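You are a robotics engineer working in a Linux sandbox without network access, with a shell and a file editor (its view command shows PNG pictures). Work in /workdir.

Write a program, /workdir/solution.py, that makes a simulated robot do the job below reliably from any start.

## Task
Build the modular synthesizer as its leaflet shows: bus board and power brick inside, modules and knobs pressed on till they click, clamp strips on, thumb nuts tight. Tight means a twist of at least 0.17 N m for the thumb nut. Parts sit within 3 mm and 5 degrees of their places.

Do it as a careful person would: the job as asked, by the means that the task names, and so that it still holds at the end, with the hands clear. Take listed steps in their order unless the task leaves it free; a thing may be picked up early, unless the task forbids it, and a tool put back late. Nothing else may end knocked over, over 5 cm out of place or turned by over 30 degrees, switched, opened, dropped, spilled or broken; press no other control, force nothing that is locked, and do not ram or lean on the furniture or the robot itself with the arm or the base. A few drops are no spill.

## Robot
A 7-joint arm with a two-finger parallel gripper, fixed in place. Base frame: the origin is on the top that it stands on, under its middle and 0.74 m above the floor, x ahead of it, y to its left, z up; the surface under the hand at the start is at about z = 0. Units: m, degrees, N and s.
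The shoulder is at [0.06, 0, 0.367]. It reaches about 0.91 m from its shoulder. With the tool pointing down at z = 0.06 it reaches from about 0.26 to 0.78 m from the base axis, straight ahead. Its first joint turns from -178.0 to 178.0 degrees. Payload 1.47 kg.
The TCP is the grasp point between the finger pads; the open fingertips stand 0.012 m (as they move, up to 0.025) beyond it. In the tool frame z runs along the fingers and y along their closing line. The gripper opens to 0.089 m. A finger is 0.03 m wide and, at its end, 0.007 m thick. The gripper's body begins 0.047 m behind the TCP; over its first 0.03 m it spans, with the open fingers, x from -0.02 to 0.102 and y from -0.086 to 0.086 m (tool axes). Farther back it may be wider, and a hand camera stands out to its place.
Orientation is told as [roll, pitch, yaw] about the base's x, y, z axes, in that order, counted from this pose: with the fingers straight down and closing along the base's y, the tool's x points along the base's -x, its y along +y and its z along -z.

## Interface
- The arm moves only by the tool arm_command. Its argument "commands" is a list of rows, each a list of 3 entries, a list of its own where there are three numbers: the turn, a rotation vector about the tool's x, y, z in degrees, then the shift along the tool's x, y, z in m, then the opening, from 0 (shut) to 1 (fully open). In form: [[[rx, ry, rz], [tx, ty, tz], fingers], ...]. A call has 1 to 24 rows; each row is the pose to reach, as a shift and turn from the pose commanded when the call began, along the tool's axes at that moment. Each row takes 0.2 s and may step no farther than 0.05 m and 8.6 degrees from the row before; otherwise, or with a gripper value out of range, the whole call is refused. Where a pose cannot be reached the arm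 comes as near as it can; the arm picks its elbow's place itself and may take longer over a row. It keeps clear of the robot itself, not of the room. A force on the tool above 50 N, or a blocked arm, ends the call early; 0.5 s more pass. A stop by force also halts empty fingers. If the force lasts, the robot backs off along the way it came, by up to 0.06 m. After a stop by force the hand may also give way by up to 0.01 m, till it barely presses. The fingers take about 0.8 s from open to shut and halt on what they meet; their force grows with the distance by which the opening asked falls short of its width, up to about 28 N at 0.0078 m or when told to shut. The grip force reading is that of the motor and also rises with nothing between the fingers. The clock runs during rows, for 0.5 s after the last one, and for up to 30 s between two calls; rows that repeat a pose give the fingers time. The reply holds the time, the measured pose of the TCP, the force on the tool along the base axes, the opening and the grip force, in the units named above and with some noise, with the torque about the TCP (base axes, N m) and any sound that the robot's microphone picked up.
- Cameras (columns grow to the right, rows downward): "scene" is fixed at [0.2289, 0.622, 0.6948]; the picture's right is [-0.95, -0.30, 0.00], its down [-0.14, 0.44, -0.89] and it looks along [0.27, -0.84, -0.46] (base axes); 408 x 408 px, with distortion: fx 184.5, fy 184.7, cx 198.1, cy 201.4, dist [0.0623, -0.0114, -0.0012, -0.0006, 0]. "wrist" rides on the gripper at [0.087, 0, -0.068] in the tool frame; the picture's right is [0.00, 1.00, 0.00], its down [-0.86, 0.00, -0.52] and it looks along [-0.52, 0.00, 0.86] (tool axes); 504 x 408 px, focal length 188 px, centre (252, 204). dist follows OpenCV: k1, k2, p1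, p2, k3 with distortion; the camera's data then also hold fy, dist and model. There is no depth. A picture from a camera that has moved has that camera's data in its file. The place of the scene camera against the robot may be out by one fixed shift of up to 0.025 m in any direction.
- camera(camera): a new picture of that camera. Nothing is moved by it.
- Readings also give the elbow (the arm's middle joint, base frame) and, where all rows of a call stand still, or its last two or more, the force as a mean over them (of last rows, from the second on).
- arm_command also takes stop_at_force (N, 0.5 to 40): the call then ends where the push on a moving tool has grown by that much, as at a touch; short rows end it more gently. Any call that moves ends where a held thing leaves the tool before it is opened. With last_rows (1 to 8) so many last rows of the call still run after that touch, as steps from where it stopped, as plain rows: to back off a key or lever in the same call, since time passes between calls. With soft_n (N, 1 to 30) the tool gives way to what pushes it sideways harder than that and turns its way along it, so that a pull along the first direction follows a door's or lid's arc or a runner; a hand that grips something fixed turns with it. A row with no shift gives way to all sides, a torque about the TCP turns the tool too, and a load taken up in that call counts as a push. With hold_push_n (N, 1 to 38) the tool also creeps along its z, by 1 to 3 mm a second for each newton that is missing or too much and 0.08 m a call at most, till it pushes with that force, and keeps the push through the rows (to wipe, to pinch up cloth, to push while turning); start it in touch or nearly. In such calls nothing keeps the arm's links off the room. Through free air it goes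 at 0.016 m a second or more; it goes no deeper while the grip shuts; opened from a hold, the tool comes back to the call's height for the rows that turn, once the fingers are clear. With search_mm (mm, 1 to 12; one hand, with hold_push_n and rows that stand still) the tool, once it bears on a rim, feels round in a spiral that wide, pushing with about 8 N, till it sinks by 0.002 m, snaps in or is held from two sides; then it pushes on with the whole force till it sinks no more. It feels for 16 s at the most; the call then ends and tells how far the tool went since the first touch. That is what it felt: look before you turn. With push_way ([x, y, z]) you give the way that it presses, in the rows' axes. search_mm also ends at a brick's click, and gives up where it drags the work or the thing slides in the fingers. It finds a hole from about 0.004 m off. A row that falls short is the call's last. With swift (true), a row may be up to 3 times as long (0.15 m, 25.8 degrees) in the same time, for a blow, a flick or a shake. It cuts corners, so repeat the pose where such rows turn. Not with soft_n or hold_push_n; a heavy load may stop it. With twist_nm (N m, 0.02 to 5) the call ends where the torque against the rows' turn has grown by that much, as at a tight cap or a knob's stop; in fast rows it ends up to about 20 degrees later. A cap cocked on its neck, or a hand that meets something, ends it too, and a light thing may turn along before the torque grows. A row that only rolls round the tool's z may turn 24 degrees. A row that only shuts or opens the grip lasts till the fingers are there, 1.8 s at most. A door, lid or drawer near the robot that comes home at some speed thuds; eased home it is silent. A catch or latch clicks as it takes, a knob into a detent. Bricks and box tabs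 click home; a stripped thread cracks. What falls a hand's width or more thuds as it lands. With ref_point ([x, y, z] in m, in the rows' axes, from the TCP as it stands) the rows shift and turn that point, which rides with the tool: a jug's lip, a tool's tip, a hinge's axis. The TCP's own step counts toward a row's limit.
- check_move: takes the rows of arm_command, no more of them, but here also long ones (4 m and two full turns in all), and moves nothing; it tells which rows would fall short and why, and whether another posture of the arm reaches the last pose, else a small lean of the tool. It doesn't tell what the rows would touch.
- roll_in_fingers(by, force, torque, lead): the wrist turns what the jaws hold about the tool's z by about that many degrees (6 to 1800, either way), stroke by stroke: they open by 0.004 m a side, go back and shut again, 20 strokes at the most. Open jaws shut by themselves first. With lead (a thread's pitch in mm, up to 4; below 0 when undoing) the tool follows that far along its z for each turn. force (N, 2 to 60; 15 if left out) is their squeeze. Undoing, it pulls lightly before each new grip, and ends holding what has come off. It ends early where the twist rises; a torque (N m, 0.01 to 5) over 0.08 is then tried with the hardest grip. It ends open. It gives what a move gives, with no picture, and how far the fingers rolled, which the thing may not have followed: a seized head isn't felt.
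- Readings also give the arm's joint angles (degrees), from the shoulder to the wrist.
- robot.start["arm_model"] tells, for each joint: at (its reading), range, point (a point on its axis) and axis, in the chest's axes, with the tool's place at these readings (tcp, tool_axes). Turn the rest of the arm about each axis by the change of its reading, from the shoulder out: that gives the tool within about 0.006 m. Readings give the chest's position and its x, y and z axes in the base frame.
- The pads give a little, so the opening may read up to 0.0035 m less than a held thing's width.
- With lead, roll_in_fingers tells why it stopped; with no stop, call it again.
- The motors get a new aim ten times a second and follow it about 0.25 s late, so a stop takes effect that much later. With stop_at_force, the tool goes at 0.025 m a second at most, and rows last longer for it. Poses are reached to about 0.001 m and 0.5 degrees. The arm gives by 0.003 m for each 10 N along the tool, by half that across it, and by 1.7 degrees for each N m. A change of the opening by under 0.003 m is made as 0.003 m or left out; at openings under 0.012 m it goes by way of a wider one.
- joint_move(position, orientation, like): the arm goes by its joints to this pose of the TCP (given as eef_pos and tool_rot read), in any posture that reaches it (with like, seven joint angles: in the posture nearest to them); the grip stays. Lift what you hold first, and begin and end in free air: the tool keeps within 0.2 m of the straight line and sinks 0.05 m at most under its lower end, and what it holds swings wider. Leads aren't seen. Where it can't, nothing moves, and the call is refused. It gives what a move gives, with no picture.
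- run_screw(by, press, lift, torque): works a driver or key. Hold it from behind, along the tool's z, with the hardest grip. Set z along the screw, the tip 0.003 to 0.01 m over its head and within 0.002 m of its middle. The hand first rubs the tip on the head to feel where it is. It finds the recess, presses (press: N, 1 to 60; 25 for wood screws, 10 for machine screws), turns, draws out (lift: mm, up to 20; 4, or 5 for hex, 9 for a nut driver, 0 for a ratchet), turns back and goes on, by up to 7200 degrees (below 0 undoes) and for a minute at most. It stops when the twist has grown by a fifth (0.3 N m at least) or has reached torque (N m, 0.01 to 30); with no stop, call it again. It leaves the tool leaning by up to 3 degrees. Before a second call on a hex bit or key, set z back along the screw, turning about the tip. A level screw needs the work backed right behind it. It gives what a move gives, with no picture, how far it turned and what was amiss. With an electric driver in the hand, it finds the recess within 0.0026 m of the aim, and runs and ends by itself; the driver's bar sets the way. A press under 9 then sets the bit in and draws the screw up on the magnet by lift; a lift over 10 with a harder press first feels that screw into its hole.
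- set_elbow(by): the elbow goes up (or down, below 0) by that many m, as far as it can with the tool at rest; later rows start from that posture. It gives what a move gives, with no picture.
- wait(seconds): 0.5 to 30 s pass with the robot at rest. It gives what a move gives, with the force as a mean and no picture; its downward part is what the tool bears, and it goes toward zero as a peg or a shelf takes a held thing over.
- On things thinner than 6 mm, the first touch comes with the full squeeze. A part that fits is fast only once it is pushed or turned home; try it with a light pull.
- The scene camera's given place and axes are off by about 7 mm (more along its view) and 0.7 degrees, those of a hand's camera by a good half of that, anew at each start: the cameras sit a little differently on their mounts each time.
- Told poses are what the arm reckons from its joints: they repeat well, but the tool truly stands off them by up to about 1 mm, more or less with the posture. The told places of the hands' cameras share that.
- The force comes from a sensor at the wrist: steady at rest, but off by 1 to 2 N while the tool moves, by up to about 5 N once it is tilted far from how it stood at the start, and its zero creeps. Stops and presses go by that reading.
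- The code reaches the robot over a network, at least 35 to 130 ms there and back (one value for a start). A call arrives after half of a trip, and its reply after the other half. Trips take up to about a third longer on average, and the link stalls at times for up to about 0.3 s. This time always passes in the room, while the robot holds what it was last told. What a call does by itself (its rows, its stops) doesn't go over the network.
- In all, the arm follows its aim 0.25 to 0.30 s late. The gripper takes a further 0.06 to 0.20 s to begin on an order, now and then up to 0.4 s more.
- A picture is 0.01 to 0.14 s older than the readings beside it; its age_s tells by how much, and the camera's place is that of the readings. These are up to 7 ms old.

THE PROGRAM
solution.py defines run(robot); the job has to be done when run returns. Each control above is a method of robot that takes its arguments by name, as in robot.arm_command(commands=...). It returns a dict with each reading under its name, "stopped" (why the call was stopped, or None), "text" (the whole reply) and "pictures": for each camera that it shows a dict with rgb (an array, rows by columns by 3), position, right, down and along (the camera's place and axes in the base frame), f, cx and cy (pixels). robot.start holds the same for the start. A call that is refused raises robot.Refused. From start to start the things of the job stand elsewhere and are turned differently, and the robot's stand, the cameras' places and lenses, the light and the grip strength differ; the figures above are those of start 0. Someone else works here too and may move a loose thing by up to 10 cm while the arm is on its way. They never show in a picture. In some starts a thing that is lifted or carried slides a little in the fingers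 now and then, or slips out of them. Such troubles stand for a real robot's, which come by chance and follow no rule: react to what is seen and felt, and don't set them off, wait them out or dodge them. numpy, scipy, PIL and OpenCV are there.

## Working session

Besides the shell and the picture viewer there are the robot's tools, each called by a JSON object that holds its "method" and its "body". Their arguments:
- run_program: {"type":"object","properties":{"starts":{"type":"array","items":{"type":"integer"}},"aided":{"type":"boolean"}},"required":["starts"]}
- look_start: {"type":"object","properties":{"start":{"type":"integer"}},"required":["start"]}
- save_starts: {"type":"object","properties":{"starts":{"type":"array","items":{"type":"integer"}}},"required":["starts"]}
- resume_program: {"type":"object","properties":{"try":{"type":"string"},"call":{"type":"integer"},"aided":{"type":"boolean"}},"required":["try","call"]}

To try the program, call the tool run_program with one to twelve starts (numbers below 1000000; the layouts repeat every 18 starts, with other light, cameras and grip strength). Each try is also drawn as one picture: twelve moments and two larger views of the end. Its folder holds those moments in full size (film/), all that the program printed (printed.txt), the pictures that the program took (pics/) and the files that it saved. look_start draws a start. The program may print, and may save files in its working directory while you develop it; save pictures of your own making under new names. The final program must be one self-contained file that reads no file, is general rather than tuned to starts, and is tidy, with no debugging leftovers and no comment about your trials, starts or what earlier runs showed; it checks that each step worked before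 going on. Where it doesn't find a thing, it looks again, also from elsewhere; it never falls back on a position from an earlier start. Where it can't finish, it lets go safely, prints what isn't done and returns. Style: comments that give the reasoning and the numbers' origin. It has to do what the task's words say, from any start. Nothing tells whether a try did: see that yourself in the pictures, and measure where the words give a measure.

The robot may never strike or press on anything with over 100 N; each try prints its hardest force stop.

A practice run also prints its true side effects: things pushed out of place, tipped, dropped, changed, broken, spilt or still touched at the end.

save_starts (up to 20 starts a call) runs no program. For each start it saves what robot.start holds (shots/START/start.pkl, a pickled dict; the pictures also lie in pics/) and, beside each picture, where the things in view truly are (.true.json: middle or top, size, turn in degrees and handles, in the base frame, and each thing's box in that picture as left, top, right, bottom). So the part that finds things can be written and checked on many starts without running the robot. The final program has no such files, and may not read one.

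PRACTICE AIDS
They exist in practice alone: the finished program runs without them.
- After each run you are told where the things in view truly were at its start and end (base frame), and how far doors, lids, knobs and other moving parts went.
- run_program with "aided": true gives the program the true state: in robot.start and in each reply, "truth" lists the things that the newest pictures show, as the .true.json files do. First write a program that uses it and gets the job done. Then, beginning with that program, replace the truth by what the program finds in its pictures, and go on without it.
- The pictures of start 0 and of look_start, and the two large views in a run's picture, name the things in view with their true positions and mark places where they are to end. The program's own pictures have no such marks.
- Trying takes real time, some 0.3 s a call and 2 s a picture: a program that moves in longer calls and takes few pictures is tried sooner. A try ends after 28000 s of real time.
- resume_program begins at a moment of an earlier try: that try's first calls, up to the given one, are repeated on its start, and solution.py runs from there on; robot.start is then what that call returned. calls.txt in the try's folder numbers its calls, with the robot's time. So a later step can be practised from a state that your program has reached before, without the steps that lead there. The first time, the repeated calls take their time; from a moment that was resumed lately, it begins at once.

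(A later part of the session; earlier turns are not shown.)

View /workdir/v/a.png

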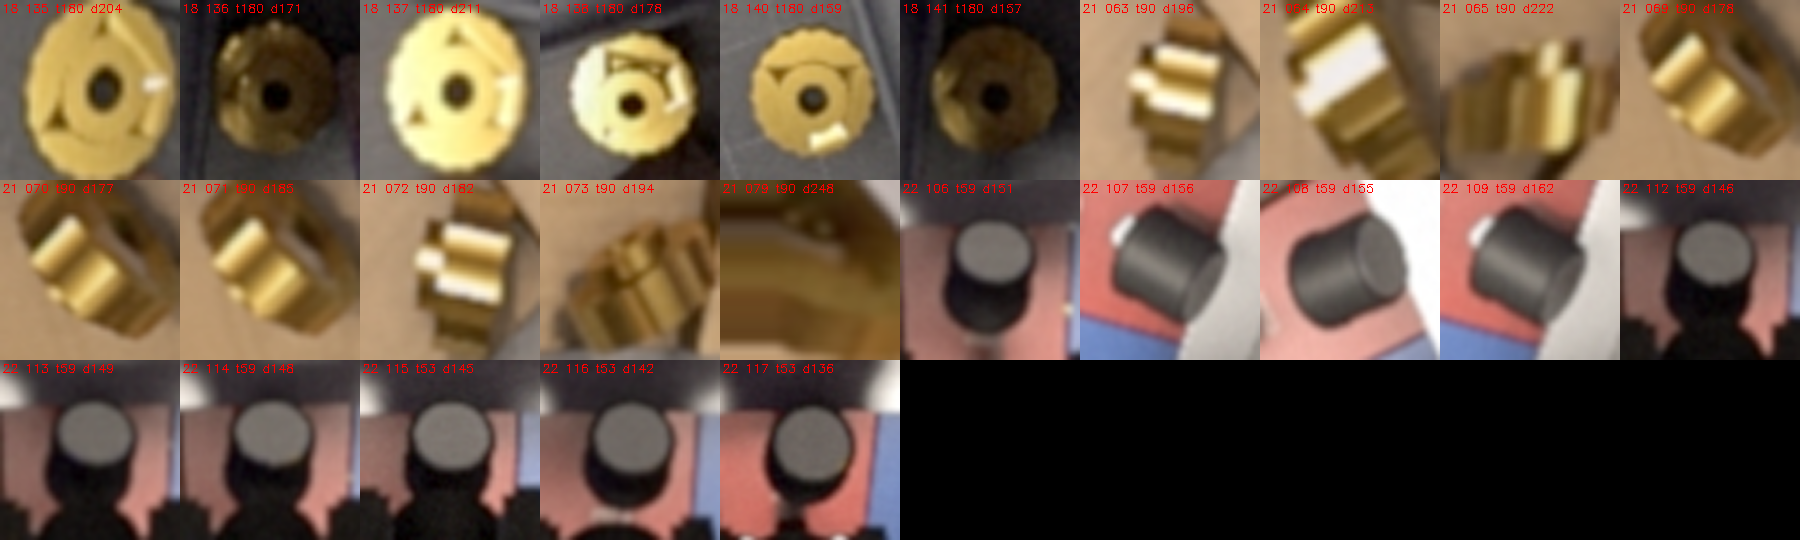

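```bash
cd /workdir && wc -l dev/src/*.py && cat dev/src/10_head.py dev/src/20_arm.py
```

```text
  122 dev/src/10_head.py
  201 dev/src/20_arm.py
  409 dev/src/30_vision.py
  188 dev/src/40_parts.py
  249 dev/src/45_scene.py
  327 dev/src/50_job.py
 1496 total
"""Builds the modular synthesizer in the order of its leaflet.

All finding is done with the hand camera: wire models of the things are matched to the edges in
its pictures. Each part is looked at from two sides, taken, looked at again in the hand together
with the case, lowered till it touches, and checked by its height and by one more picture."""
from collections import namedtuple
from contextlib import suppress
from copy import copy
from itertools import islice, product

import cv2
import numpy as np
from scipy.optimize import least_squares
from scipy.spatial.transform import Rotation

MM = 1e-3
UP = np.array([0.0, 0.0, 1.0])


class Trouble(Exception):
    """A step did not work out; the caller may look again and repeat it."""


# ----------------------------------------------------------------------------------------------
# Poses are 4 x 4 matrices, blocks are pairs of corners. Lengths are in mm, angles in degrees.
# ----------------------------------------------------------------------------------------------

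def pose(axes=np.eye(3), place=(0, 0, 0)):
    T = np.eye(4)
    T[:3, :3], T[:3, 3] = axes, place
    return T


def shift(x=0.0, y=0.0, z=0.0):
    return pose(place=(x, y, z))


def turn(x=0.0, y=0.0, z=0.0):
    return pose(Rotation.from_rotvec([x, y, z], degrees=True).as_matrix())


def nudge(change):
    return shift(*change[:3]) @ turn(*change[3:])


def inv(T):
    return pose(T[:3, :3].T, -T[:3, :3].T @ T[:3, 3])


def apply(T, points):
    return np.asarray(points, float) @ T[:3, :3].T + T[:3, 3]


def turn_of(T):
    return Rotation.from_matrix(T[:3, :3]).as_rotvec(degrees=True)


def yaw_of(T):
    return np.degrees(np.arctan2(T[1, 0], T[0, 0]))


def tilt_of(T):
    return np.degrees(np.arccos(np.clip(T[2, 2], -1, 1)))


def wrap(angle):
    return (angle + 180) % 360 - 180


def norm(v):
    return np.linalg.norm(v, axis=-1)


def unit(v):
    return v / np.maximum(norm(v), 1e-9)[..., None]


def gap(A, B):
    """Distance and angle between two poses."""
    return norm(A[:3, 3] - B[:3, 3]), norm(turn_of(inv(A) @ B))


def at_height(T, z):
    return shift(z=z - T[2, 3]) @ T


def levelled(T):
    return shift(*T[:3, 3]) @ turn(z=yaw_of(T))


def grounded(T):
    return at_height(levelled(T), 0)


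def box(x, y, z):
    """A block as its least and greatest corner. A single number stands for plus and minus that."""
    return np.array([(-v, v) if np.isscalar(v) else sorted(v) for v in (x, y, z)], float).T


def lowest(T, blocks):
    return T[2, 3] + (blocks * T[2, :3]).min(1).sum(1).min()


def blocked(eye, points, blocks):
    """Which points lie behind one of the blocks, seen from the eye."""
    if not len(blocks):
        return np.zeros(len(points), bool)
    ray = (points - eye)[:, None, None, :]
    t = (np.asarray(blocks) - eye) / np.where(np.abs(ray) < 1e-9, 1e-9, ray)
    enter, leave = t.min(2).max(2), t.max(2).min(2)
    return ((enter < leave) & (enter < 1) & (leave > 0)).any(1)


def clearance(A, blocks_a, B, blocks_b):
    """The room between two sets of blocks, by separating axes; below zero where they overlap."""
    T = inv(A) @ B
    R = T[:3, :3]
    axes = np.r_[np.eye(3), R.T, np.cross(np.eye(3)[:, None], R.T[None]).reshape(9, 3)]
    axes = unit(axes[norm(axes) > 0.01])
    between = apply(T, blocks_b.mean(1))[None] - blocks_a.mean(1)[:, None]
    reach = (np.ptp(blocks_a, axis=1) @ np.abs(axes).T)[:, None] + np.ptp(blocks_b, axis=1) @ np.abs(axes @ R).T
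    return (np.abs(between @ axes.T) - reach / 2).max(2).min()


# ----------------------------------------------------------------------------------------------
# The arm
# ----------------------------------------------------------------------------------------------

DOWN = turn(y=180)          # the tool's axes at roll = pitch = yaw = 0
FULL_OPENING = 89.0
FINGER_HALF_WIDTH = 15.0
TRAVEL_HEIGHT = 88.0        # the highest thing on the way is a nut just set on its stud, 77 mm


def tip_reach(width):
    """How far the fingertips stand beyond the TCP: they swing on 55 mm links, from 12 mm
    when open to 25 mm when nearly shut."""
    return np.sqrt(55.0 ** 2 - (width / 2 - 9.0) ** 2) - 30.0


def hand(heading, lean=0.0):
    """The tool pointing down with its camera on the side `heading`, leaning about the jaws'
    closing line so that the fingers point `lean` degrees toward the camera's side."""
    return turn(z=heading + 180) @ DOWN @ turn(y=lean)


def gripper_blocks(width):
    """The gripper's bulk in the tool frame. A finger is 7 mm thick at its end and gains 0.3 mm for
    each mm up to its knuckle. The last block is the camera with its bracket."""
    tip, half = tip_reach(width), width / 2
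    blocks = [box(39, 60, (-260, -47))]
    for side in (-1, 1):
        for start, end, thickness in ((0, 7, 9), (7, 16, 11.5), (16, 36, 17), (36, 50, 26), (50, 85, 42)):
            blocks.append(box(FINGER_HALF_WIDTH, (side * half, side * (half + thickness)), (tip - end, tip - start)))
    return np.array(blocks + [box((39, 102), 45, (-100, -47))])


class Kinematics:
    """The chain of joints told in robot.start, to judge reach and to pick postures."""

    def __init__(self, start):
        model = start["arm_model"]
        chest = pose(np.array(start["chest axes"]).T, np.array(start["chest position"]) / MM)
        self.zero = np.radians(model["at"])
        self.limits = np.radians(model["range"])
        self.points = apply(chest, np.array(model["point"]) / MM)
        self.axes = unit(np.array(model["axis"]) @ chest[:3, :3].T)
        axes = Rotation.from_matrix(np.array(model["tool_axes"]).T).as_matrix()
        self.tool = chest @ pose(axes, np.array(model["tcp"]) / MM)

    def polar(self, T):
        """Distance and bearing of a pose from the first joint's axis."""
        x, y = T[:2, 3] - self.points[0, :2]
        return np.hypot(x, y), np.degrees(np.arctan2(y, x))

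    def roll(self, T):
        """About the last joint's angle at T; it is zero with the camera on the outer side."""
        return wrap(self.polar(T)[1] - yaw_of(T))

    def forward(self, q):
        T, points, axes = np.eye(4), [], []
        turns = Rotation.from_rotvec(self.axes * (q - self.zero)[:, None]).as_matrix()
        for R, point, axis in zip(turns, self.points, self.axes):
            points.append(apply(T, point))
            axes.append(T[:3, :3] @ axis)
            T = T @ pose(R, point - R @ point)
        return T @ self.tool, np.array(points), np.array(axes)

    def posture(self, T):
        """Joint angles for T with the elbow up, or None where a joint would be near its end."""
        low, high = self.limits[:, 0] + np.radians(6), self.limits[:, 1] - np.radians(6)
        low[3] = np.radians(14)     # straighter than this the elbow gains under 5 mm and locks up
        q = np.radians([self.polar(T)[1], 15, 0, 110, 0, 55, self.roll(T)])
        mobility = np.array([1, 1, 0.3, 1, 1, 1, 1])    # joint 3 would swing the elbow sideways
        lever = 300.0                                    # mm per radian, to weigh turns with shifts
        for _ in range(30):
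            tool, points, axes = self.forward(q)
            error = np.r_[T[:3, 3] - tool[:3, 3], lever * np.radians(turn_of(T @ inv(tool)))]
            if norm(error) < 0.3:
                return np.degrees(q)
            J = np.r_[np.cross(axes, tool[:3, 3] - points).T, lever * axes.T] * mobility
            step = mobility * (J.T @ np.linalg.solve(J @ J.T + 25 * np.eye(6), error))
            q = np.clip(q + step * min(1, 0.3 / np.abs(step).max()), low, high)
        return None

    def reaches(self, T):
        return self.posture(T) is not None

    def raised(self, T, by):
        """T higher up, and moved toward the middle of the arm's reach as far as that takes."""
        distance, bearing = self.polar(T)
        way = turn(z=bearing)[:2, 0] * np.sign(450 - distance)
        for aside in range(0, 90, 10):
            higher = shift(*aside * way, max(by, 0)) @ T
            if self.reaches(higher):
                return higher
        raise Trouble("a pose is out of reach")


class Arm:
    """Moves the tool to poses in the base frame and keeps the newest readings."""

    def __init__(self, robot):
        self.robot = robot
        self.kin = Kinematics(robot.start)
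        self.opening = FULL_OPENING
        self.load = None        # what is held: a Thing whose pose is in the tool frame
        self.clicks = 0
        self._read(robot.start)

    def _read(self, reply):
        axes = Rotation.from_euler("xyz", reply["tool_rot"], degrees=True).as_matrix()
        self.tool = pose(axes, np.array(reply["eef_pos"]) / MM) @ DOWN
        self.aim = self.tool
        self.width = reply["width"] / MM
        self.force = np.array(reply["ft_force"])
        self.joints = np.array(reply["joint angles"])
        self.stopped = bool(reply["stopped"])
        self.clicks += any(word in str(reply.get("heard")) for word in ("snap", "click"))

    def call(self, control, **arguments):
        try:
            reply = getattr(self.robot, control)(**arguments)
        except self.robot.Refused as refusal:
            raise Trouble(f"{control} was refused: {refusal}") from None
        self._read(reply)
        return reply

    def send(self, poses, **options):
        """Rows count from the pose last commanded. That is not told and the readings scatter
        round it by some 0.3 mm, so it is carried along here and only eased toward them."""
        steps = [inv(self.aim) @ T for T in poses]
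        rows = [[turn_of(step).round(4).tolist(), (step[:3, 3] * MM).round(6).tolist(),
                 float(min(self.opening / FULL_OPENING, 1))] for step in steps]
        self.call("arm_command", commands=rows, **options)
        distance, angle = gap(self.tool, poses[-1])
        arrived = distance < 2.5 and angle < 1.5 and not self.stopped
        if arrived and "hold_push_n" not in options:
            error = inv(poses[-1]) @ self.tool
            self.aim = poses[-1] @ nudge(0.25 * np.r_[error[:3, 3], turn_of(error)])
        return arrived

    def through(self, goals, steps=48.0, **options):
        """Straight lines through the goals, in rows of these lengths. True if it got to the end."""
        poses = [self.aim]
        for goal, step in zip(goals, np.broadcast_to(steps, len(goals))):
            start = poses[-1]
            way = inv(start) @ goal
            count = int(max(norm(way[:3, 3]) / step, norm(turn_of(way)) / 8.0)) + 1
            poses += [start @ nudge(np.r_[way[:3, 3], turn_of(way)] * (k + 1) / count) for k in range(count)]
        return all(self.send(poses[k:k + 24], **options) for k in range(1, len(poses), 24))

    def grip(self, opening):
        self.opening = opening
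        self.send([self.aim] * 2)

    def lower(self, goal, feel, beyond):
        """Comes straight down on the goal and up to `beyond` past it. True if it touched. Over the
        last `feel` mm it goes at 10 mm/s, so that the stop's lag of 0.25 s adds under 10 N."""
        feel = min(feel, max(self.aim[2, 3] - goal[2, 3], 0))
        self.through([at_height(goal, self.aim[2, 3]), shift(z=feel) @ goal, shift(z=-beyond) @ goal],
                     (48, 48, 2), stop_at_force=4)
        return self.stopped

    def overhead(self, T, height=TRAVEL_HEIGHT):
        """T raised, if need be, till the hand and its load are this high over the table."""
        low = lowest(T, gripper_blocks(self.opening))
        if self.load:
            low = min(low, lowest(T @ self.load.pose, self.load.shape.bulk))
        return T if low >= height - 1 else self.kin.raised(T, height - low)

    def lift_elbow(self, goal):
        """Left to itself the elbow drifts sideways, down toward the bench or into a joint's end.
        If it has, the arm goes over the goal by its joints, on which way it may sink by 50 mm."""
        upright = self.kin.posture(self.aim)
        if upright is None or np.abs(upright - self.joints)[[0, 2]].max() > 35:
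            start, end = (self.overhead(T, TRAVEL_HEIGHT + 50) for T in (self.aim, goal))
            self.through([start])
            with suppress(Trouble):
                self.swing(end)

    def travel(self, goal):
        """Up, across and down to the goal. The way across follows a blend of the two postures,
        so the wrist turns the way round that it can go. True if it got there."""
        if not self.load and gap(self.aim, goal)[0] > 100:
            self.lift_elbow(goal)
        start, end = self.overhead(self.aim), self.overhead(goal)
        first, last = self.kin.posture(start), self.kin.posture(end)
        if last is None:
            raise Trouble("a pose is out of reach")
        first = self.joints if first is None else first
        count = int(max(gap(start, end)[0] / 38, np.abs(last - first).max() / 15)) + 1
        way = [start] if gap(start, self.aim)[0] > 1 else []
        for s in np.arange(1, count) / count:
            T = self.kin.forward(np.radians(first + s * (last - first)))[0]
            way.append(at_height(T, start[2, 3] + s * (end[2, 3] - start[2, 3])))
        return self.through(way + [end, goal, goal])

    def swing(self, goal):
        """Goes by the joints into the elbow-up posture at the goal, high above the table."""
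        angles = Rotation.from_matrix((goal @ DOWN)[:3, :3]).as_euler("xyz", degrees=True)
        self.call("joint_move", position=(goal[:3, 3] * MM).tolist(), orientation=angles.tolist(),
                  like=self.kin.posture(goal).tolist())
```

```bash
cd /workdir && cat dev/src/30_vision.py
```

```text
# ----------------------------------------------------------------------------------------------
# Seeing: wire models of the things are matched to the edges in the hand camera's pictures
# ----------------------------------------------------------------------------------------------

# What changes on stepping over an edge into a thing, as weights on relative red, green and blue.
# Weights that sum to zero see a hue and are blind to shadows.
ANY = (0, 0, 0)
BRIGHTER = (0.58, 0.58, 0.58)
DARKER = (-0.58, -0.58, -0.58)
GREENER = (-2.0, 2.4, -0.4)
GOLDEN = (1.05, 0.75, -1.8)
GOLD_ON_BLACK = (1.2, 0.4, -0.4)
BLACK_ON_GREEN = (0.3, -1.4, 0.0)

SEEN = 0.45     # least support of a thing that is there: about half of its edges are plain to see

# Middle and half width of the hue in degrees, then the least and most saturation.
COLOURS = {"red": (0, 16, 0.22, 1), "yellow": (43, 21, 0.42, 1), "blue": (221, 18, 0.33, 1),
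           "green": (140, 32, 0.27, 1), "brass": (42, 20, 0.42, 1), "walnut": (15, 24, 0.2, 0.75),
           "wood": (33, 16, 0.2, 0.75), "grey": (0, 180, 0, 0.3), "black": (0, 180, 0, 0.45)}


def has_colour(rgb, name):
    hue, width, least, most = COLOURS[name]
    hsv = cv2.cvtColor(rgb.reshape(-1, 1, 3), cv2.COLOR_RGB2HSV).reshape(rgb.shape)
    return (np.abs(wrap(hsv[..., 0] - hue)) <= width) & (hsv[..., 1] >= least) & (hsv[..., 1] <= most)


class Shape:
    """Wire model of a thing, with its origin under its middle.

    Every edge sample is a row of seven vectors: its place, the edge's direction, the way into
    the thing, the colour key, the normals of the two faces that meet there, and a last one whose
    first entry says that the edge shows only where it is part of the outline."""

    def __init__(self, name, top, symmetry):
        self.name = name
        self.top = top              # height of the face that is searched for
        self.symmetry = symmetry    # the turn after which it looks the same; 0 if round
        self.samples = np.zeros((0, 7, 3))
        self.marks = np.zeros((0, 2, 3))        # places of print, and the step from each to plain ground
        self.blocks, self.solids = [], []       # both are in the hand's way, but only blocks hide edges
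        self.barrels, self.paints = [], []
        self.holds = []
        self.levels = (2.0,)        # heights at which it may be lying: table and tray floor are 0 and 4
        self.guesses = []           # turns about its middle by which a first sighting may be wrong
        self.part = self            # the upright shape of the same part
        self.lies = [self]          # the shapes of all the ways in which the part may come to lie
        self.righting = None        # for a fallen part: the turn that brings it to the lie before

    @property
    def bulk(self):
        return np.array(self.blocks + self.solids)

    @property
    def height(self):
        return self.bulk[:, 1, 2].max()

    @property
    def radius(self):
        return np.abs(self.bulk[:, :, :2]).max()

    def spins(self):
        """The turns about its axis that leave it looking the same."""
        return [turn(z=angle) for angle in range(0, 360, self.symmetry or 15)]

    def joined(self, parts):
        """This shape with others set on it, each at a place and not turned."""
        whole = Shape(self.name, self.top, self.symmetry)
        whole.levels = self.levels
        for part, place in [(self, np.zeros(3))] + parts:
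            whole.samples = np.concatenate([whole.samples, part.samples + np.eye(7)[:, :1] * place])
            whole.marks = np.concatenate([whole.marks, part.marks + np.eye(2)[:, :1] * place])
            whole.blocks += [block + place for block in part.blocks]
            whole.solids += [solid + place for solid in part.solids]
        whole.paints = self.paints
        return whole

    def laid(self, how, top, symmetry):
        """A shape made of barrels, turned by `how` through right angles and put on the ground."""
        shape = Shape(self.name, top, symmetry)
        how = shift(*-apply(how, self.height / 2 * UP)) @ how
        how = shift(z=-lowest(how, self.bulk)) @ how
        shape.samples = np.concatenate([self.samples[:, :6] @ how[:3, :3].T, self.samples[:, 6:]], 1)
        shape.samples[:, 0] += how[:3, 3]
        shape.samples[:, 3] = self.samples[:, 3]
        shape.solids = [np.sort(apply(how, solid), 0) for solid in self.solids]
        shape.barrels = [(how, *barrel[1:]) for barrel in self.barrels]
        shape.paints = [(colour, apply(how, spots)) for colour, spots in self.paints]
        return shape

    def may_lie_as(self, fallen, righting):
        fallen.part, fallen.levels, fallen.righting = self, self.levels, righting
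        self.lies.append(fallen)

    def _add(self, place, along, inward, key, face, other, outline=False):
        rows = np.broadcast_arrays(place, along, inward, key, face, other, (outline, 0, 0))
        self.samples = np.concatenate([self.samples, np.stack(rows, 1)])

    def edge(self, a, b, inward, key=ANY, face=UP, other=UP, outline=False, spacing=4.0):
        a, b = np.array(a, float), np.array(b, float)
        count = np.clip(round(norm(b - a) / spacing), 2, 18)    # or long edges would drown the details
        s = np.linspace(1.5, norm(b - a) - 1.5, count)[:, None]
        self._add(a + s * unit(b - a), unit(b - a), inward, key, face, other, outline)

    def rectangle(self, x, y, z, key=ANY, face=UP, **style):
        (x0, y0, _), (x1, y1, _) = box(x, y, 0)
        corners = np.array([(x0, y0, z), (x1, y0, z), (x1, y1, z), (x0, y1, z)])
        for a, b in zip(corners, np.roll(corners, -1, 0)):
            inward = np.cross(UP, unit(b - a))
            self.edge(a, b, inward + 0.5 * (UP - face), key, face, -inward, **style)

    def cuboid(self, x, y, z, key, spacing=4.0):
        """A block that shows only by its outline."""
        (x0, y0, z0), (x1, y1, z1) = block = box(x, y, z)
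        self.blocks.append(block)
        self.rectangle(x, y, z1, key, outline=True, spacing=spacing)
        self.rectangle(x, y, z0, key, -UP, outline=True, spacing=spacing)
        for px, sx in ((x0, -1), (x1, 1)):
            for py, sy in ((y0, -1), (y1, 1)):
                self.edge((px, py, z0), (px, py, z1), (-sx, -sy, 0), key, (sx, 0, 0), (0, sy, 0), True, spacing)

    def ring(self, x, y, z, radius, key=ANY, face=UP, rim=False, count=12):
        """A circle on a face, or a barrel's rim."""
        angle = np.arange(count) * 2 * np.pi / count
        out = np.stack([np.cos(angle), np.sin(angle), 0 * angle], 1)
        self._add((x, y, z) + radius * out, np.cross(UP, out), -out - rim * face, key, face, out if rim else face, rim)

    def barrel(self, radius, low, high, key):
        """An upright cylinder that shows only by its outline."""
        self.barrels.append((np.eye(4), radius, low, high, key))
        self.solids.append(box(radius, radius, (low, high)))
        self.ring(0, 0, low, radius, key, -UP, True, round(2 * radius))
        self.ring(0, 0, high, radius, key, UP, True, round(2 * radius))

    def paint(self, colour, xs, ys, z):
        self.paints.append((colour, np.array([(x, y, z) for x in xs for y in ys], float)))

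    def mark(self, xs, ys, z, step):
        self.marks = np.concatenate([self.marks, [((x, y, z), step) for x in xs for y in ys]])

    def seen_from(self, eye):
        """The edge samples that an eye at this place, in the thing's frame, can see."""
        rows = self.samples
        facing = (rows[:, 4:6] * (eye - rows[:, :1])).sum(2) > 0
        rows = rows[np.where(rows[:, 6, 0] > 0, facing[:, 0] != facing[:, 1], facing.any(1))]
        rows = rows[~blocked(eye, rows[:, 0], [b + [[0.4], [-0.4]] for b in self.blocks]), :4]
        for frame, radius, low, high, key in self.barrels:
            x, y, z = apply(inv(frame), eye)
            if np.hypot(x, y) > 0.3 * abs(z) + radius:      # else its sides are a mere pixel or two long
                for angle in np.arctan2(y, x) + np.array([-1, 1]) * np.arccos(radius / np.hypot(x, y)):
                    out, axis = frame[:3, :3] @ (np.cos(angle), np.sin(angle), 0), frame[:3, 2]
                    rows = np.concatenate([rows, [[frame[:3, 3] + radius * out + s * axis, axis, -out, key]
                                                  for s in np.arange(low + 2, high - 1, 3)]])
        for frame, radius, low, high, _ in self.barrels[:-1]:       # each may hide the ones after it
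            rays = apply(inv(frame), rows[:, 0] + np.arange(1, 16)[:, None, None] * unit(eye - rows[:, 0]))
            inside = (norm(rays[..., :2]) < radius - 0.4) & (np.abs(rays[..., 2] * 2 - low - high) < high - low - 0.8)
            rows = rows[~inside.any(0)]
        return rows


class Camera:
    """How the hand camera truly sits against its told pose; found by calibration."""

    def __init__(self):
        self.error = np.eye(4)


class View:
    """One picture of the hand camera, with the tool's pose and opening at that moment."""

    def __init__(self, picture, camera, tool, width):
        self.image = np.asarray(picture["rgb"], np.float32)
        self.camera = camera
        axes = np.array([picture[name] for name in ("right", "down", "along")]).T
        self.told = pose(Rotation.from_matrix(axes).as_matrix(), np.array(picture["position"]) / MM)
        self.focal = picture["f"]
        self.centre = np.array([picture["cx"], picture["cy"]]) - 0.5    # pixel 0 spans 0 to 1
        self.cover = [(tool, gripper_blocks(width)[:-1])]     # poses and blocks that hide part of the view

    @property
    def pose(self):
        return self.told @ self.camera.error

    def behind(self, cover):
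        """The same view with more of it hidden."""
        view = copy(self)
        view.cover = self.cover + cover
        return view

    def project(self, points, T=np.eye(4)):
        q = apply(inv(self.pose) @ T, points)
        return self.centre + self.focal * q[..., :2] / np.maximum(q[..., 2:], 1.0)

    def sample(self, pixels):
        grid = pixels.reshape(len(pixels), -1, 2).astype(np.float32)
        colours = cv2.remap(self.image, grid, None, cv2.INTER_CUBIC, borderMode=cv2.BORDER_REPLICATE)
        return np.clip(colours, 0, 255).reshape(pixels.shape[:-1] + (3,))

    def shows(self, points, T=np.eye(4)):
        """Which points are inside the picture and not behind the gripper or other cover."""
        pixels = self.project(points, T)
        seen = ((pixels > 3) & (pixels < np.array(self.image.shape[1::-1]) - 4)).all(1)
        for frame, blocks in self.cover:
            eye = apply(inv(frame), self.pose[:3, 3])
            seen[seen] = ~blocked(eye, apply(inv(frame) @ T, points[seen]), blocks)
        return seen

    def edges(self, shape, T, reach):
        """Looks for each visible model edge within `reach` pixels along its normal. Gives the
        model points, their normals in the picture, the pixels found and how clear each edge is."""
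        rows = shape.seen_from(apply(inv(T), self.pose[:3, 3]))
        rows = rows[self.shows(rows[:, 0], T)]
        if not len(rows):
            return np.zeros((0, 3)), np.zeros((0, 2)), np.zeros((0, 2)), np.zeros(0)
        points, keys = rows[:, 0], rows[:, 3]
        pixels = self.project(points, T)
        along = unit(self.project(points + rows[:, 1], T) - pixels)
        normal = along[:, ::-1] * (1, -1)
        normal *= np.sign(((self.project(points + rows[:, 2], T) - pixels) * normal).sum(1))[:, None]
        s = np.arange(-np.ceil(2 * reach) - 3, np.ceil(2 * reach) + 4) / 2
        lines = pixels[:, None] + s[:, None] * normal[:, None]
        profile = sum(self.sample(lines + k * along[:, None]) for k in (-1.2, 0, 1.2)) / 3
        # Dividing by the local colour makes an edge in shadow count as much as one in the light;
        # the 15 grey levels keep the grain of black surfaces from counting.
        slope = (profile[:, 3:] - profile[:, :-3]) / (profile.mean(1, keepdims=True) + 15)
        s = (s[3:] + s[:-3]) / 2
        strength = np.where(keys.any(1)[:, None], (slope * keys[:, None]).sum(2), norm(slope))
        left, mid, right = strength[:, :-2], strength[:, 1:-1], strength[:, 2:]
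        peak = np.where((mid >= left) & (mid > right), np.maximum(mid, 0), 0)
        best = (np.sqrt(peak) * np.exp(-(s[1:-1] / reach) ** 2)).argmax(1)
        pick = np.arange(len(best)), best
        bend = np.maximum(2 * mid[pick] - left[pick] - right[pick], 1e-6)
        offset = s[1:-1][best] + 0.25 * np.clip((right[pick] - left[pick]) / bend, -1, 1)
        clear = peak[pick] ** 2 / (peak[pick] ** 2 + 0.1 ** 2)
        return points, normal, pixels + offset[:, None] * normal, clear

    def support(self, shape, T):
        """From 0 to 1: how well the picture bears out the shape at this pose."""
        points, normal, found, clear = self.edges(shape, T, 2.0)
        eye = apply(inv(T), self.pose[:3, 3])
        if len(points) < 12 or unit(eye)[2] < 0.4 and not shape.barrels:    # a flat thing seen edge on is a line
            return 0.0
        match = clear * np.exp(-(norm(found - self.project(points, T)) / 1.1) ** 4)
        # Edges of both main directions must match, or any straight rim would pass for a long thing.
        weights = (normal @ np.linalg.eigh(normal.T @ normal)[1]) ** 2 + 0.02
        score = np.sqrt(np.prod(match @ weights / weights.sum(0)))
        for colour, spots in shape.paints:
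            spots = spots[self.shows(spots, T) & ~blocked(eye, spots + 0.5 * UP, shape.blocks)]
            if len(spots):
                score *= min(1.0, has_colour(self.sample(self.project(spots, T)), colour).mean() / 0.6)
        return score

    def ink(self, shape, T):
        """How much the shape's marks stand out from the ground beside them."""
        places, steps = shape.marks[:, 0], shape.marks[:, 1]
        eye = apply(inv(T), self.pose[:3, 3])
        seen = np.ones(len(places), bool)
        for k in (-1, 0, 1):
            seen &= self.shows(places + k * steps, T) & ~blocked(eye, places + k * steps + 0.5 * UP, shape.bulk)
        if not seen.any():
            return 0.0
        before, on, after = (self.sample(self.project((places + k * steps)[seen], T)) for k in (-1, 0, 1))
        # The lesser of the two differences ignores the border of a shadow.
        return np.mean(np.minimum(norm(on - before), norm(on - after)) / (norm(on) + 25))

    def plan(self, T, half, step):
        """The plane z = 0 of the frame T as if seen square on, and which of it is in sight."""
        x, y = (np.arange(-round(h / step), round(h / step) + 1) * step for h in half)
        points = np.stack(np.broadcast_arrays(x[None], y[:, None], 0.0), 2)
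        coarse = points[::3, ::3]
        seen = self.shows(coarse.reshape(-1, 3), T).reshape(coarse.shape[:2]).astype(np.float32)
        seen = cv2.resize(seen, points.shape[1::-1]) > 0.99
        return self.sample(self.project(points, T)), seen, points


def fit(views, shape, T, slack, reach=3.0, pivot=np.eye(4), camera=None):
    """Refines the pose T to match the edges in all views. `slack` holds how far it may be off along
    and about the axes of the pivot, a pose on the thing. With a camera, its error is fitted too.

    Blur and shine make a thing look up to half a pixel larger or smaller, which for a knob would
    mean 5 mm in distance. So each view may be magnified by about that much at no gain."""
    slack = np.r_[slack, (6, 6, 6, 0.7, 0.7, 0.7) if camera else (), [0.5] * len(views)]
    probes = np.eye(6) * 0.01
    change = np.zeros(len(slack))
    for span in np.r_[np.geomspace(reach, 1.5, 4 + int(reach)), 1.5, 1.5]:
        matches = [(view, *view.edges(shape, T, span)) for view in views]
        rows, misses, weights = [], [], []
        for own, (view, points, normal, found, clear) in zip(np.eye(len(views)), matches):
            pixels, whole = view.project(points, T), view.project(shape.samples[:, 0], T)
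            zoom = ((pixels - whole.mean(0)) * normal).sum(1) / max(norm(whole.std(0)), 1)
            frames = [T @ pivot @ nudge(probe) @ inv(pivot) for probe in probes]
            if camera:
                frames += [view.pose @ nudge(-probe) @ inv(view.pose) @ T for probe in probes]
            moves = [((view.project(points, F) - pixels) * normal).sum(1) / 0.01 for F in frames]
            rows.append(np.c_[np.transpose(moves), np.outer(zoom, own)])
            misses.append(((found - pixels) * normal).sum(1))
            weights.append(clear)
        J, miss, clear = np.concatenate(rows), np.concatenate(misses), np.concatenate(weights)
        step = np.zeros(len(slack))
        for scale in span * np.array([0.8, 0.5, 0.35]):
            weight = clear / (1 + ((miss - J @ step) / scale) ** 2) / scale ** 2
            step = np.linalg.solve(J.T * weight @ J + np.diag(slack ** -2.0),
                                   J.T @ (weight * miss) - change / slack ** 2)
        change[:-len(views)] += step[:-len(views)]
        T = T @ pivot @ nudge(step[:6]) @ inv(pivot)
        if camera:
            camera.error = camera.error @ nudge(step[6:12])
    return T


def sightings(view, shape, centre, radius, ground, count):
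    """Poses near `centre` at which the shape might lie flat at the height `ground`, best first.

    The picture is mapped on the level of the shape's upper edges. There those edges are a rigid
    pattern, so all places are tried at once by correlation, for one turn after the other."""
    rows = shape.seen_from(1e5 * UP + (1, 2, 0))
    rows = rows[(np.abs(rows[:, 0, 2] - shape.top) < (13 if shape.barrels else 2.5)) & (np.abs(rows[:, 1, 2]) < 0.8)]
    points, keys = rows[:, 0, :2], rows[:, 3]
    normal = unit(rows[:, 1, 1::-1] * (1, -1))
    normal *= np.sign((normal * rows[:, 2, :2]).sum(1))[:, None]
    level, size = ground + shape.top, norm(points).max()
    step = max((view.pose[2, 3] - level) / view.focal, size / 60, radius / 160)
    border, middle = int(size / step) + 2, int(radius / step)
    image, seen, grid = view.plan(shift(centre[0], centre[1], level), [(border + middle) * step] * 2, step)
    smooth = cv2.GaussianBlur(image, (0, 0), 0.7)
    scale = seen[..., None] / (cv2.GaussianBlur(image, (0, 0), 2.5) + 15)
    slope = (cv2.Sobel(smooth, -1, 1, 0) + 1j * cv2.Sobel(smooth, -1, 0, 1)) * scale / 4
    # Gradients are complex numbers. Squared, they no longer tell which side is the brighter.
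    # For each colour key there are 16 maps: how clear an edge is at each of 16 bearings.
    kinds, kind = np.unique(keys, axis=0, return_inverse=True)
    power = np.where(keys.any(1), 1, 2)
    maps = []
    for key in kinds:
        field = slope @ key if key.any() else (slope ** 2).sum(2)
        field = field / (np.abs(field) + (0.12 if key.any() else 0.12 ** 2))
        maps += [cv2.GaussianBlur(np.maximum((field * bearing).real, 0).astype(np.float32), (0, 0), 0.8)
                 for bearing in np.exp(-2j * np.pi * np.arange(16) / 16)]
    paints = [((has_colour(smooth, colour) & seen).astype(np.float32), spots[:, :2]) for colour, spots in shape.paints]
    grid = grid[border:-border, border:-border]

    def mean_over(layers, places, spin):
        places = places @ (1, 1j) * spin / step
        total = np.zeros(grid.shape[:2], np.float32)
        for layer, row, column in zip(layers, *np.round([places.imag, places.real]).astype(int) + border):
            total += layer[row:row + len(total), column:column + len(total)]
        return total / len(places)

    best, best_yaw = np.zeros(grid.shape[:2]), np.zeros(grid.shape[:2])
    for yaw in np.arange(0, 180, np.degrees(2.2 * step / size)) if shape.symmetry else [0]:
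        spin = np.exp(1j * np.radians(yaw))
        score = 1.0
        for mask, spots in paints:
            score = score * np.minimum(1, mean_over([mask] * len(spots), spots, spin) / 0.6)
        if np.max(score) > 0.5:
            bearing = np.round(np.angle((normal @ (1, 1j) * spin) ** power) * 8 / np.pi).astype(int) % 16
            score = score * mean_over([maps[k] for k in 16 * kind.ravel() + bearing], points, spin)
            best_yaw[score > best] = yaw
            best = np.maximum(best, score)
    best[norm(grid) > radius] = 0
    found = []
    while len(found) < count and best.max() > 0.15:
        at = np.unravel_index(best.argmax(), best.shape)
        found.append(shift(*(grid[at][:2] + centre[:2]), ground) @ turn(z=best_yaw[at]))
        best[norm(grid - grid[at]) < 0.3 * size + 12] = 0
    return found


def support(views, shape, T):
    return min(view.support(shape, T) for view in views)


def settle(views, shape, T, reach=4.0):
    """The pose near T that suits the views best, and its support. A thing is taken to lie flat
    unless a tilted pose does clearly better, as a small tilt is easily read into the grain."""
    yaw = 15 if shape.symmetry else 0.01
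    middle = shift(z=shape.top)

    def best(starts, slack):
        return max((fit(views, shape, start, slack, reach, middle) for start in starts),
                   key=lambda found: support(views, shape, found))

    starts = [levelled(T @ middle) @ guess @ inv(middle) for guess in [np.eye(4)] + shape.guesses]
    flat = best([start for start in starts if tilt_of(start) < 1], (10, 10, 5, 0.01, 0.01, yaw))
    T = best([T if tilt_of(T) > 1 else flat] + [start for start in starts if tilt_of(start) > 1], (10, 10, 10, 15, 15, yaw))
    gain = support(views, shape, T) - support(views, shape, flat)
    if gain < 0.05 or shape.barrels and (gain < 0.12 or tilt_of(T) < 15):
        T = flat
    if len(shape.marks):    # it looks alike both ways round but for its marks
        T = max((T, T @ turn(z=180)), key=lambda way: sum(view.ink(shape, way) for view in views))
    return T, support(views, shape, T)


def overlap(shape_a, A, shape_b, B):
    """Whether two things would fill the same space if they stood at the same height."""
    return clearance(grounded(A), shape_a.bulk, grounded(B), shape_b.bulk) < -1.5


def detect(view, shape, centre, radius, count, levels=None):
    """Where the view shows things of this shape round the centre: (pose, support), best first."""
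    found = []
    tries = [settle([view], shape, T) for level in levels or shape.levels
             for T in sightings(view, shape, centre, radius, level, count)]
    for T, score in sorted(tries, key=lambda item: -item[1]):
        whole = view.shows(shape.samples[:, 0], T).mean() > 0.75    # a few edges fit almost anywhere
        if score > SEEN and whole and not any(overlap(shape, T, shape, other) for other, _ in found):
            found.append((T, score))
    return found
```

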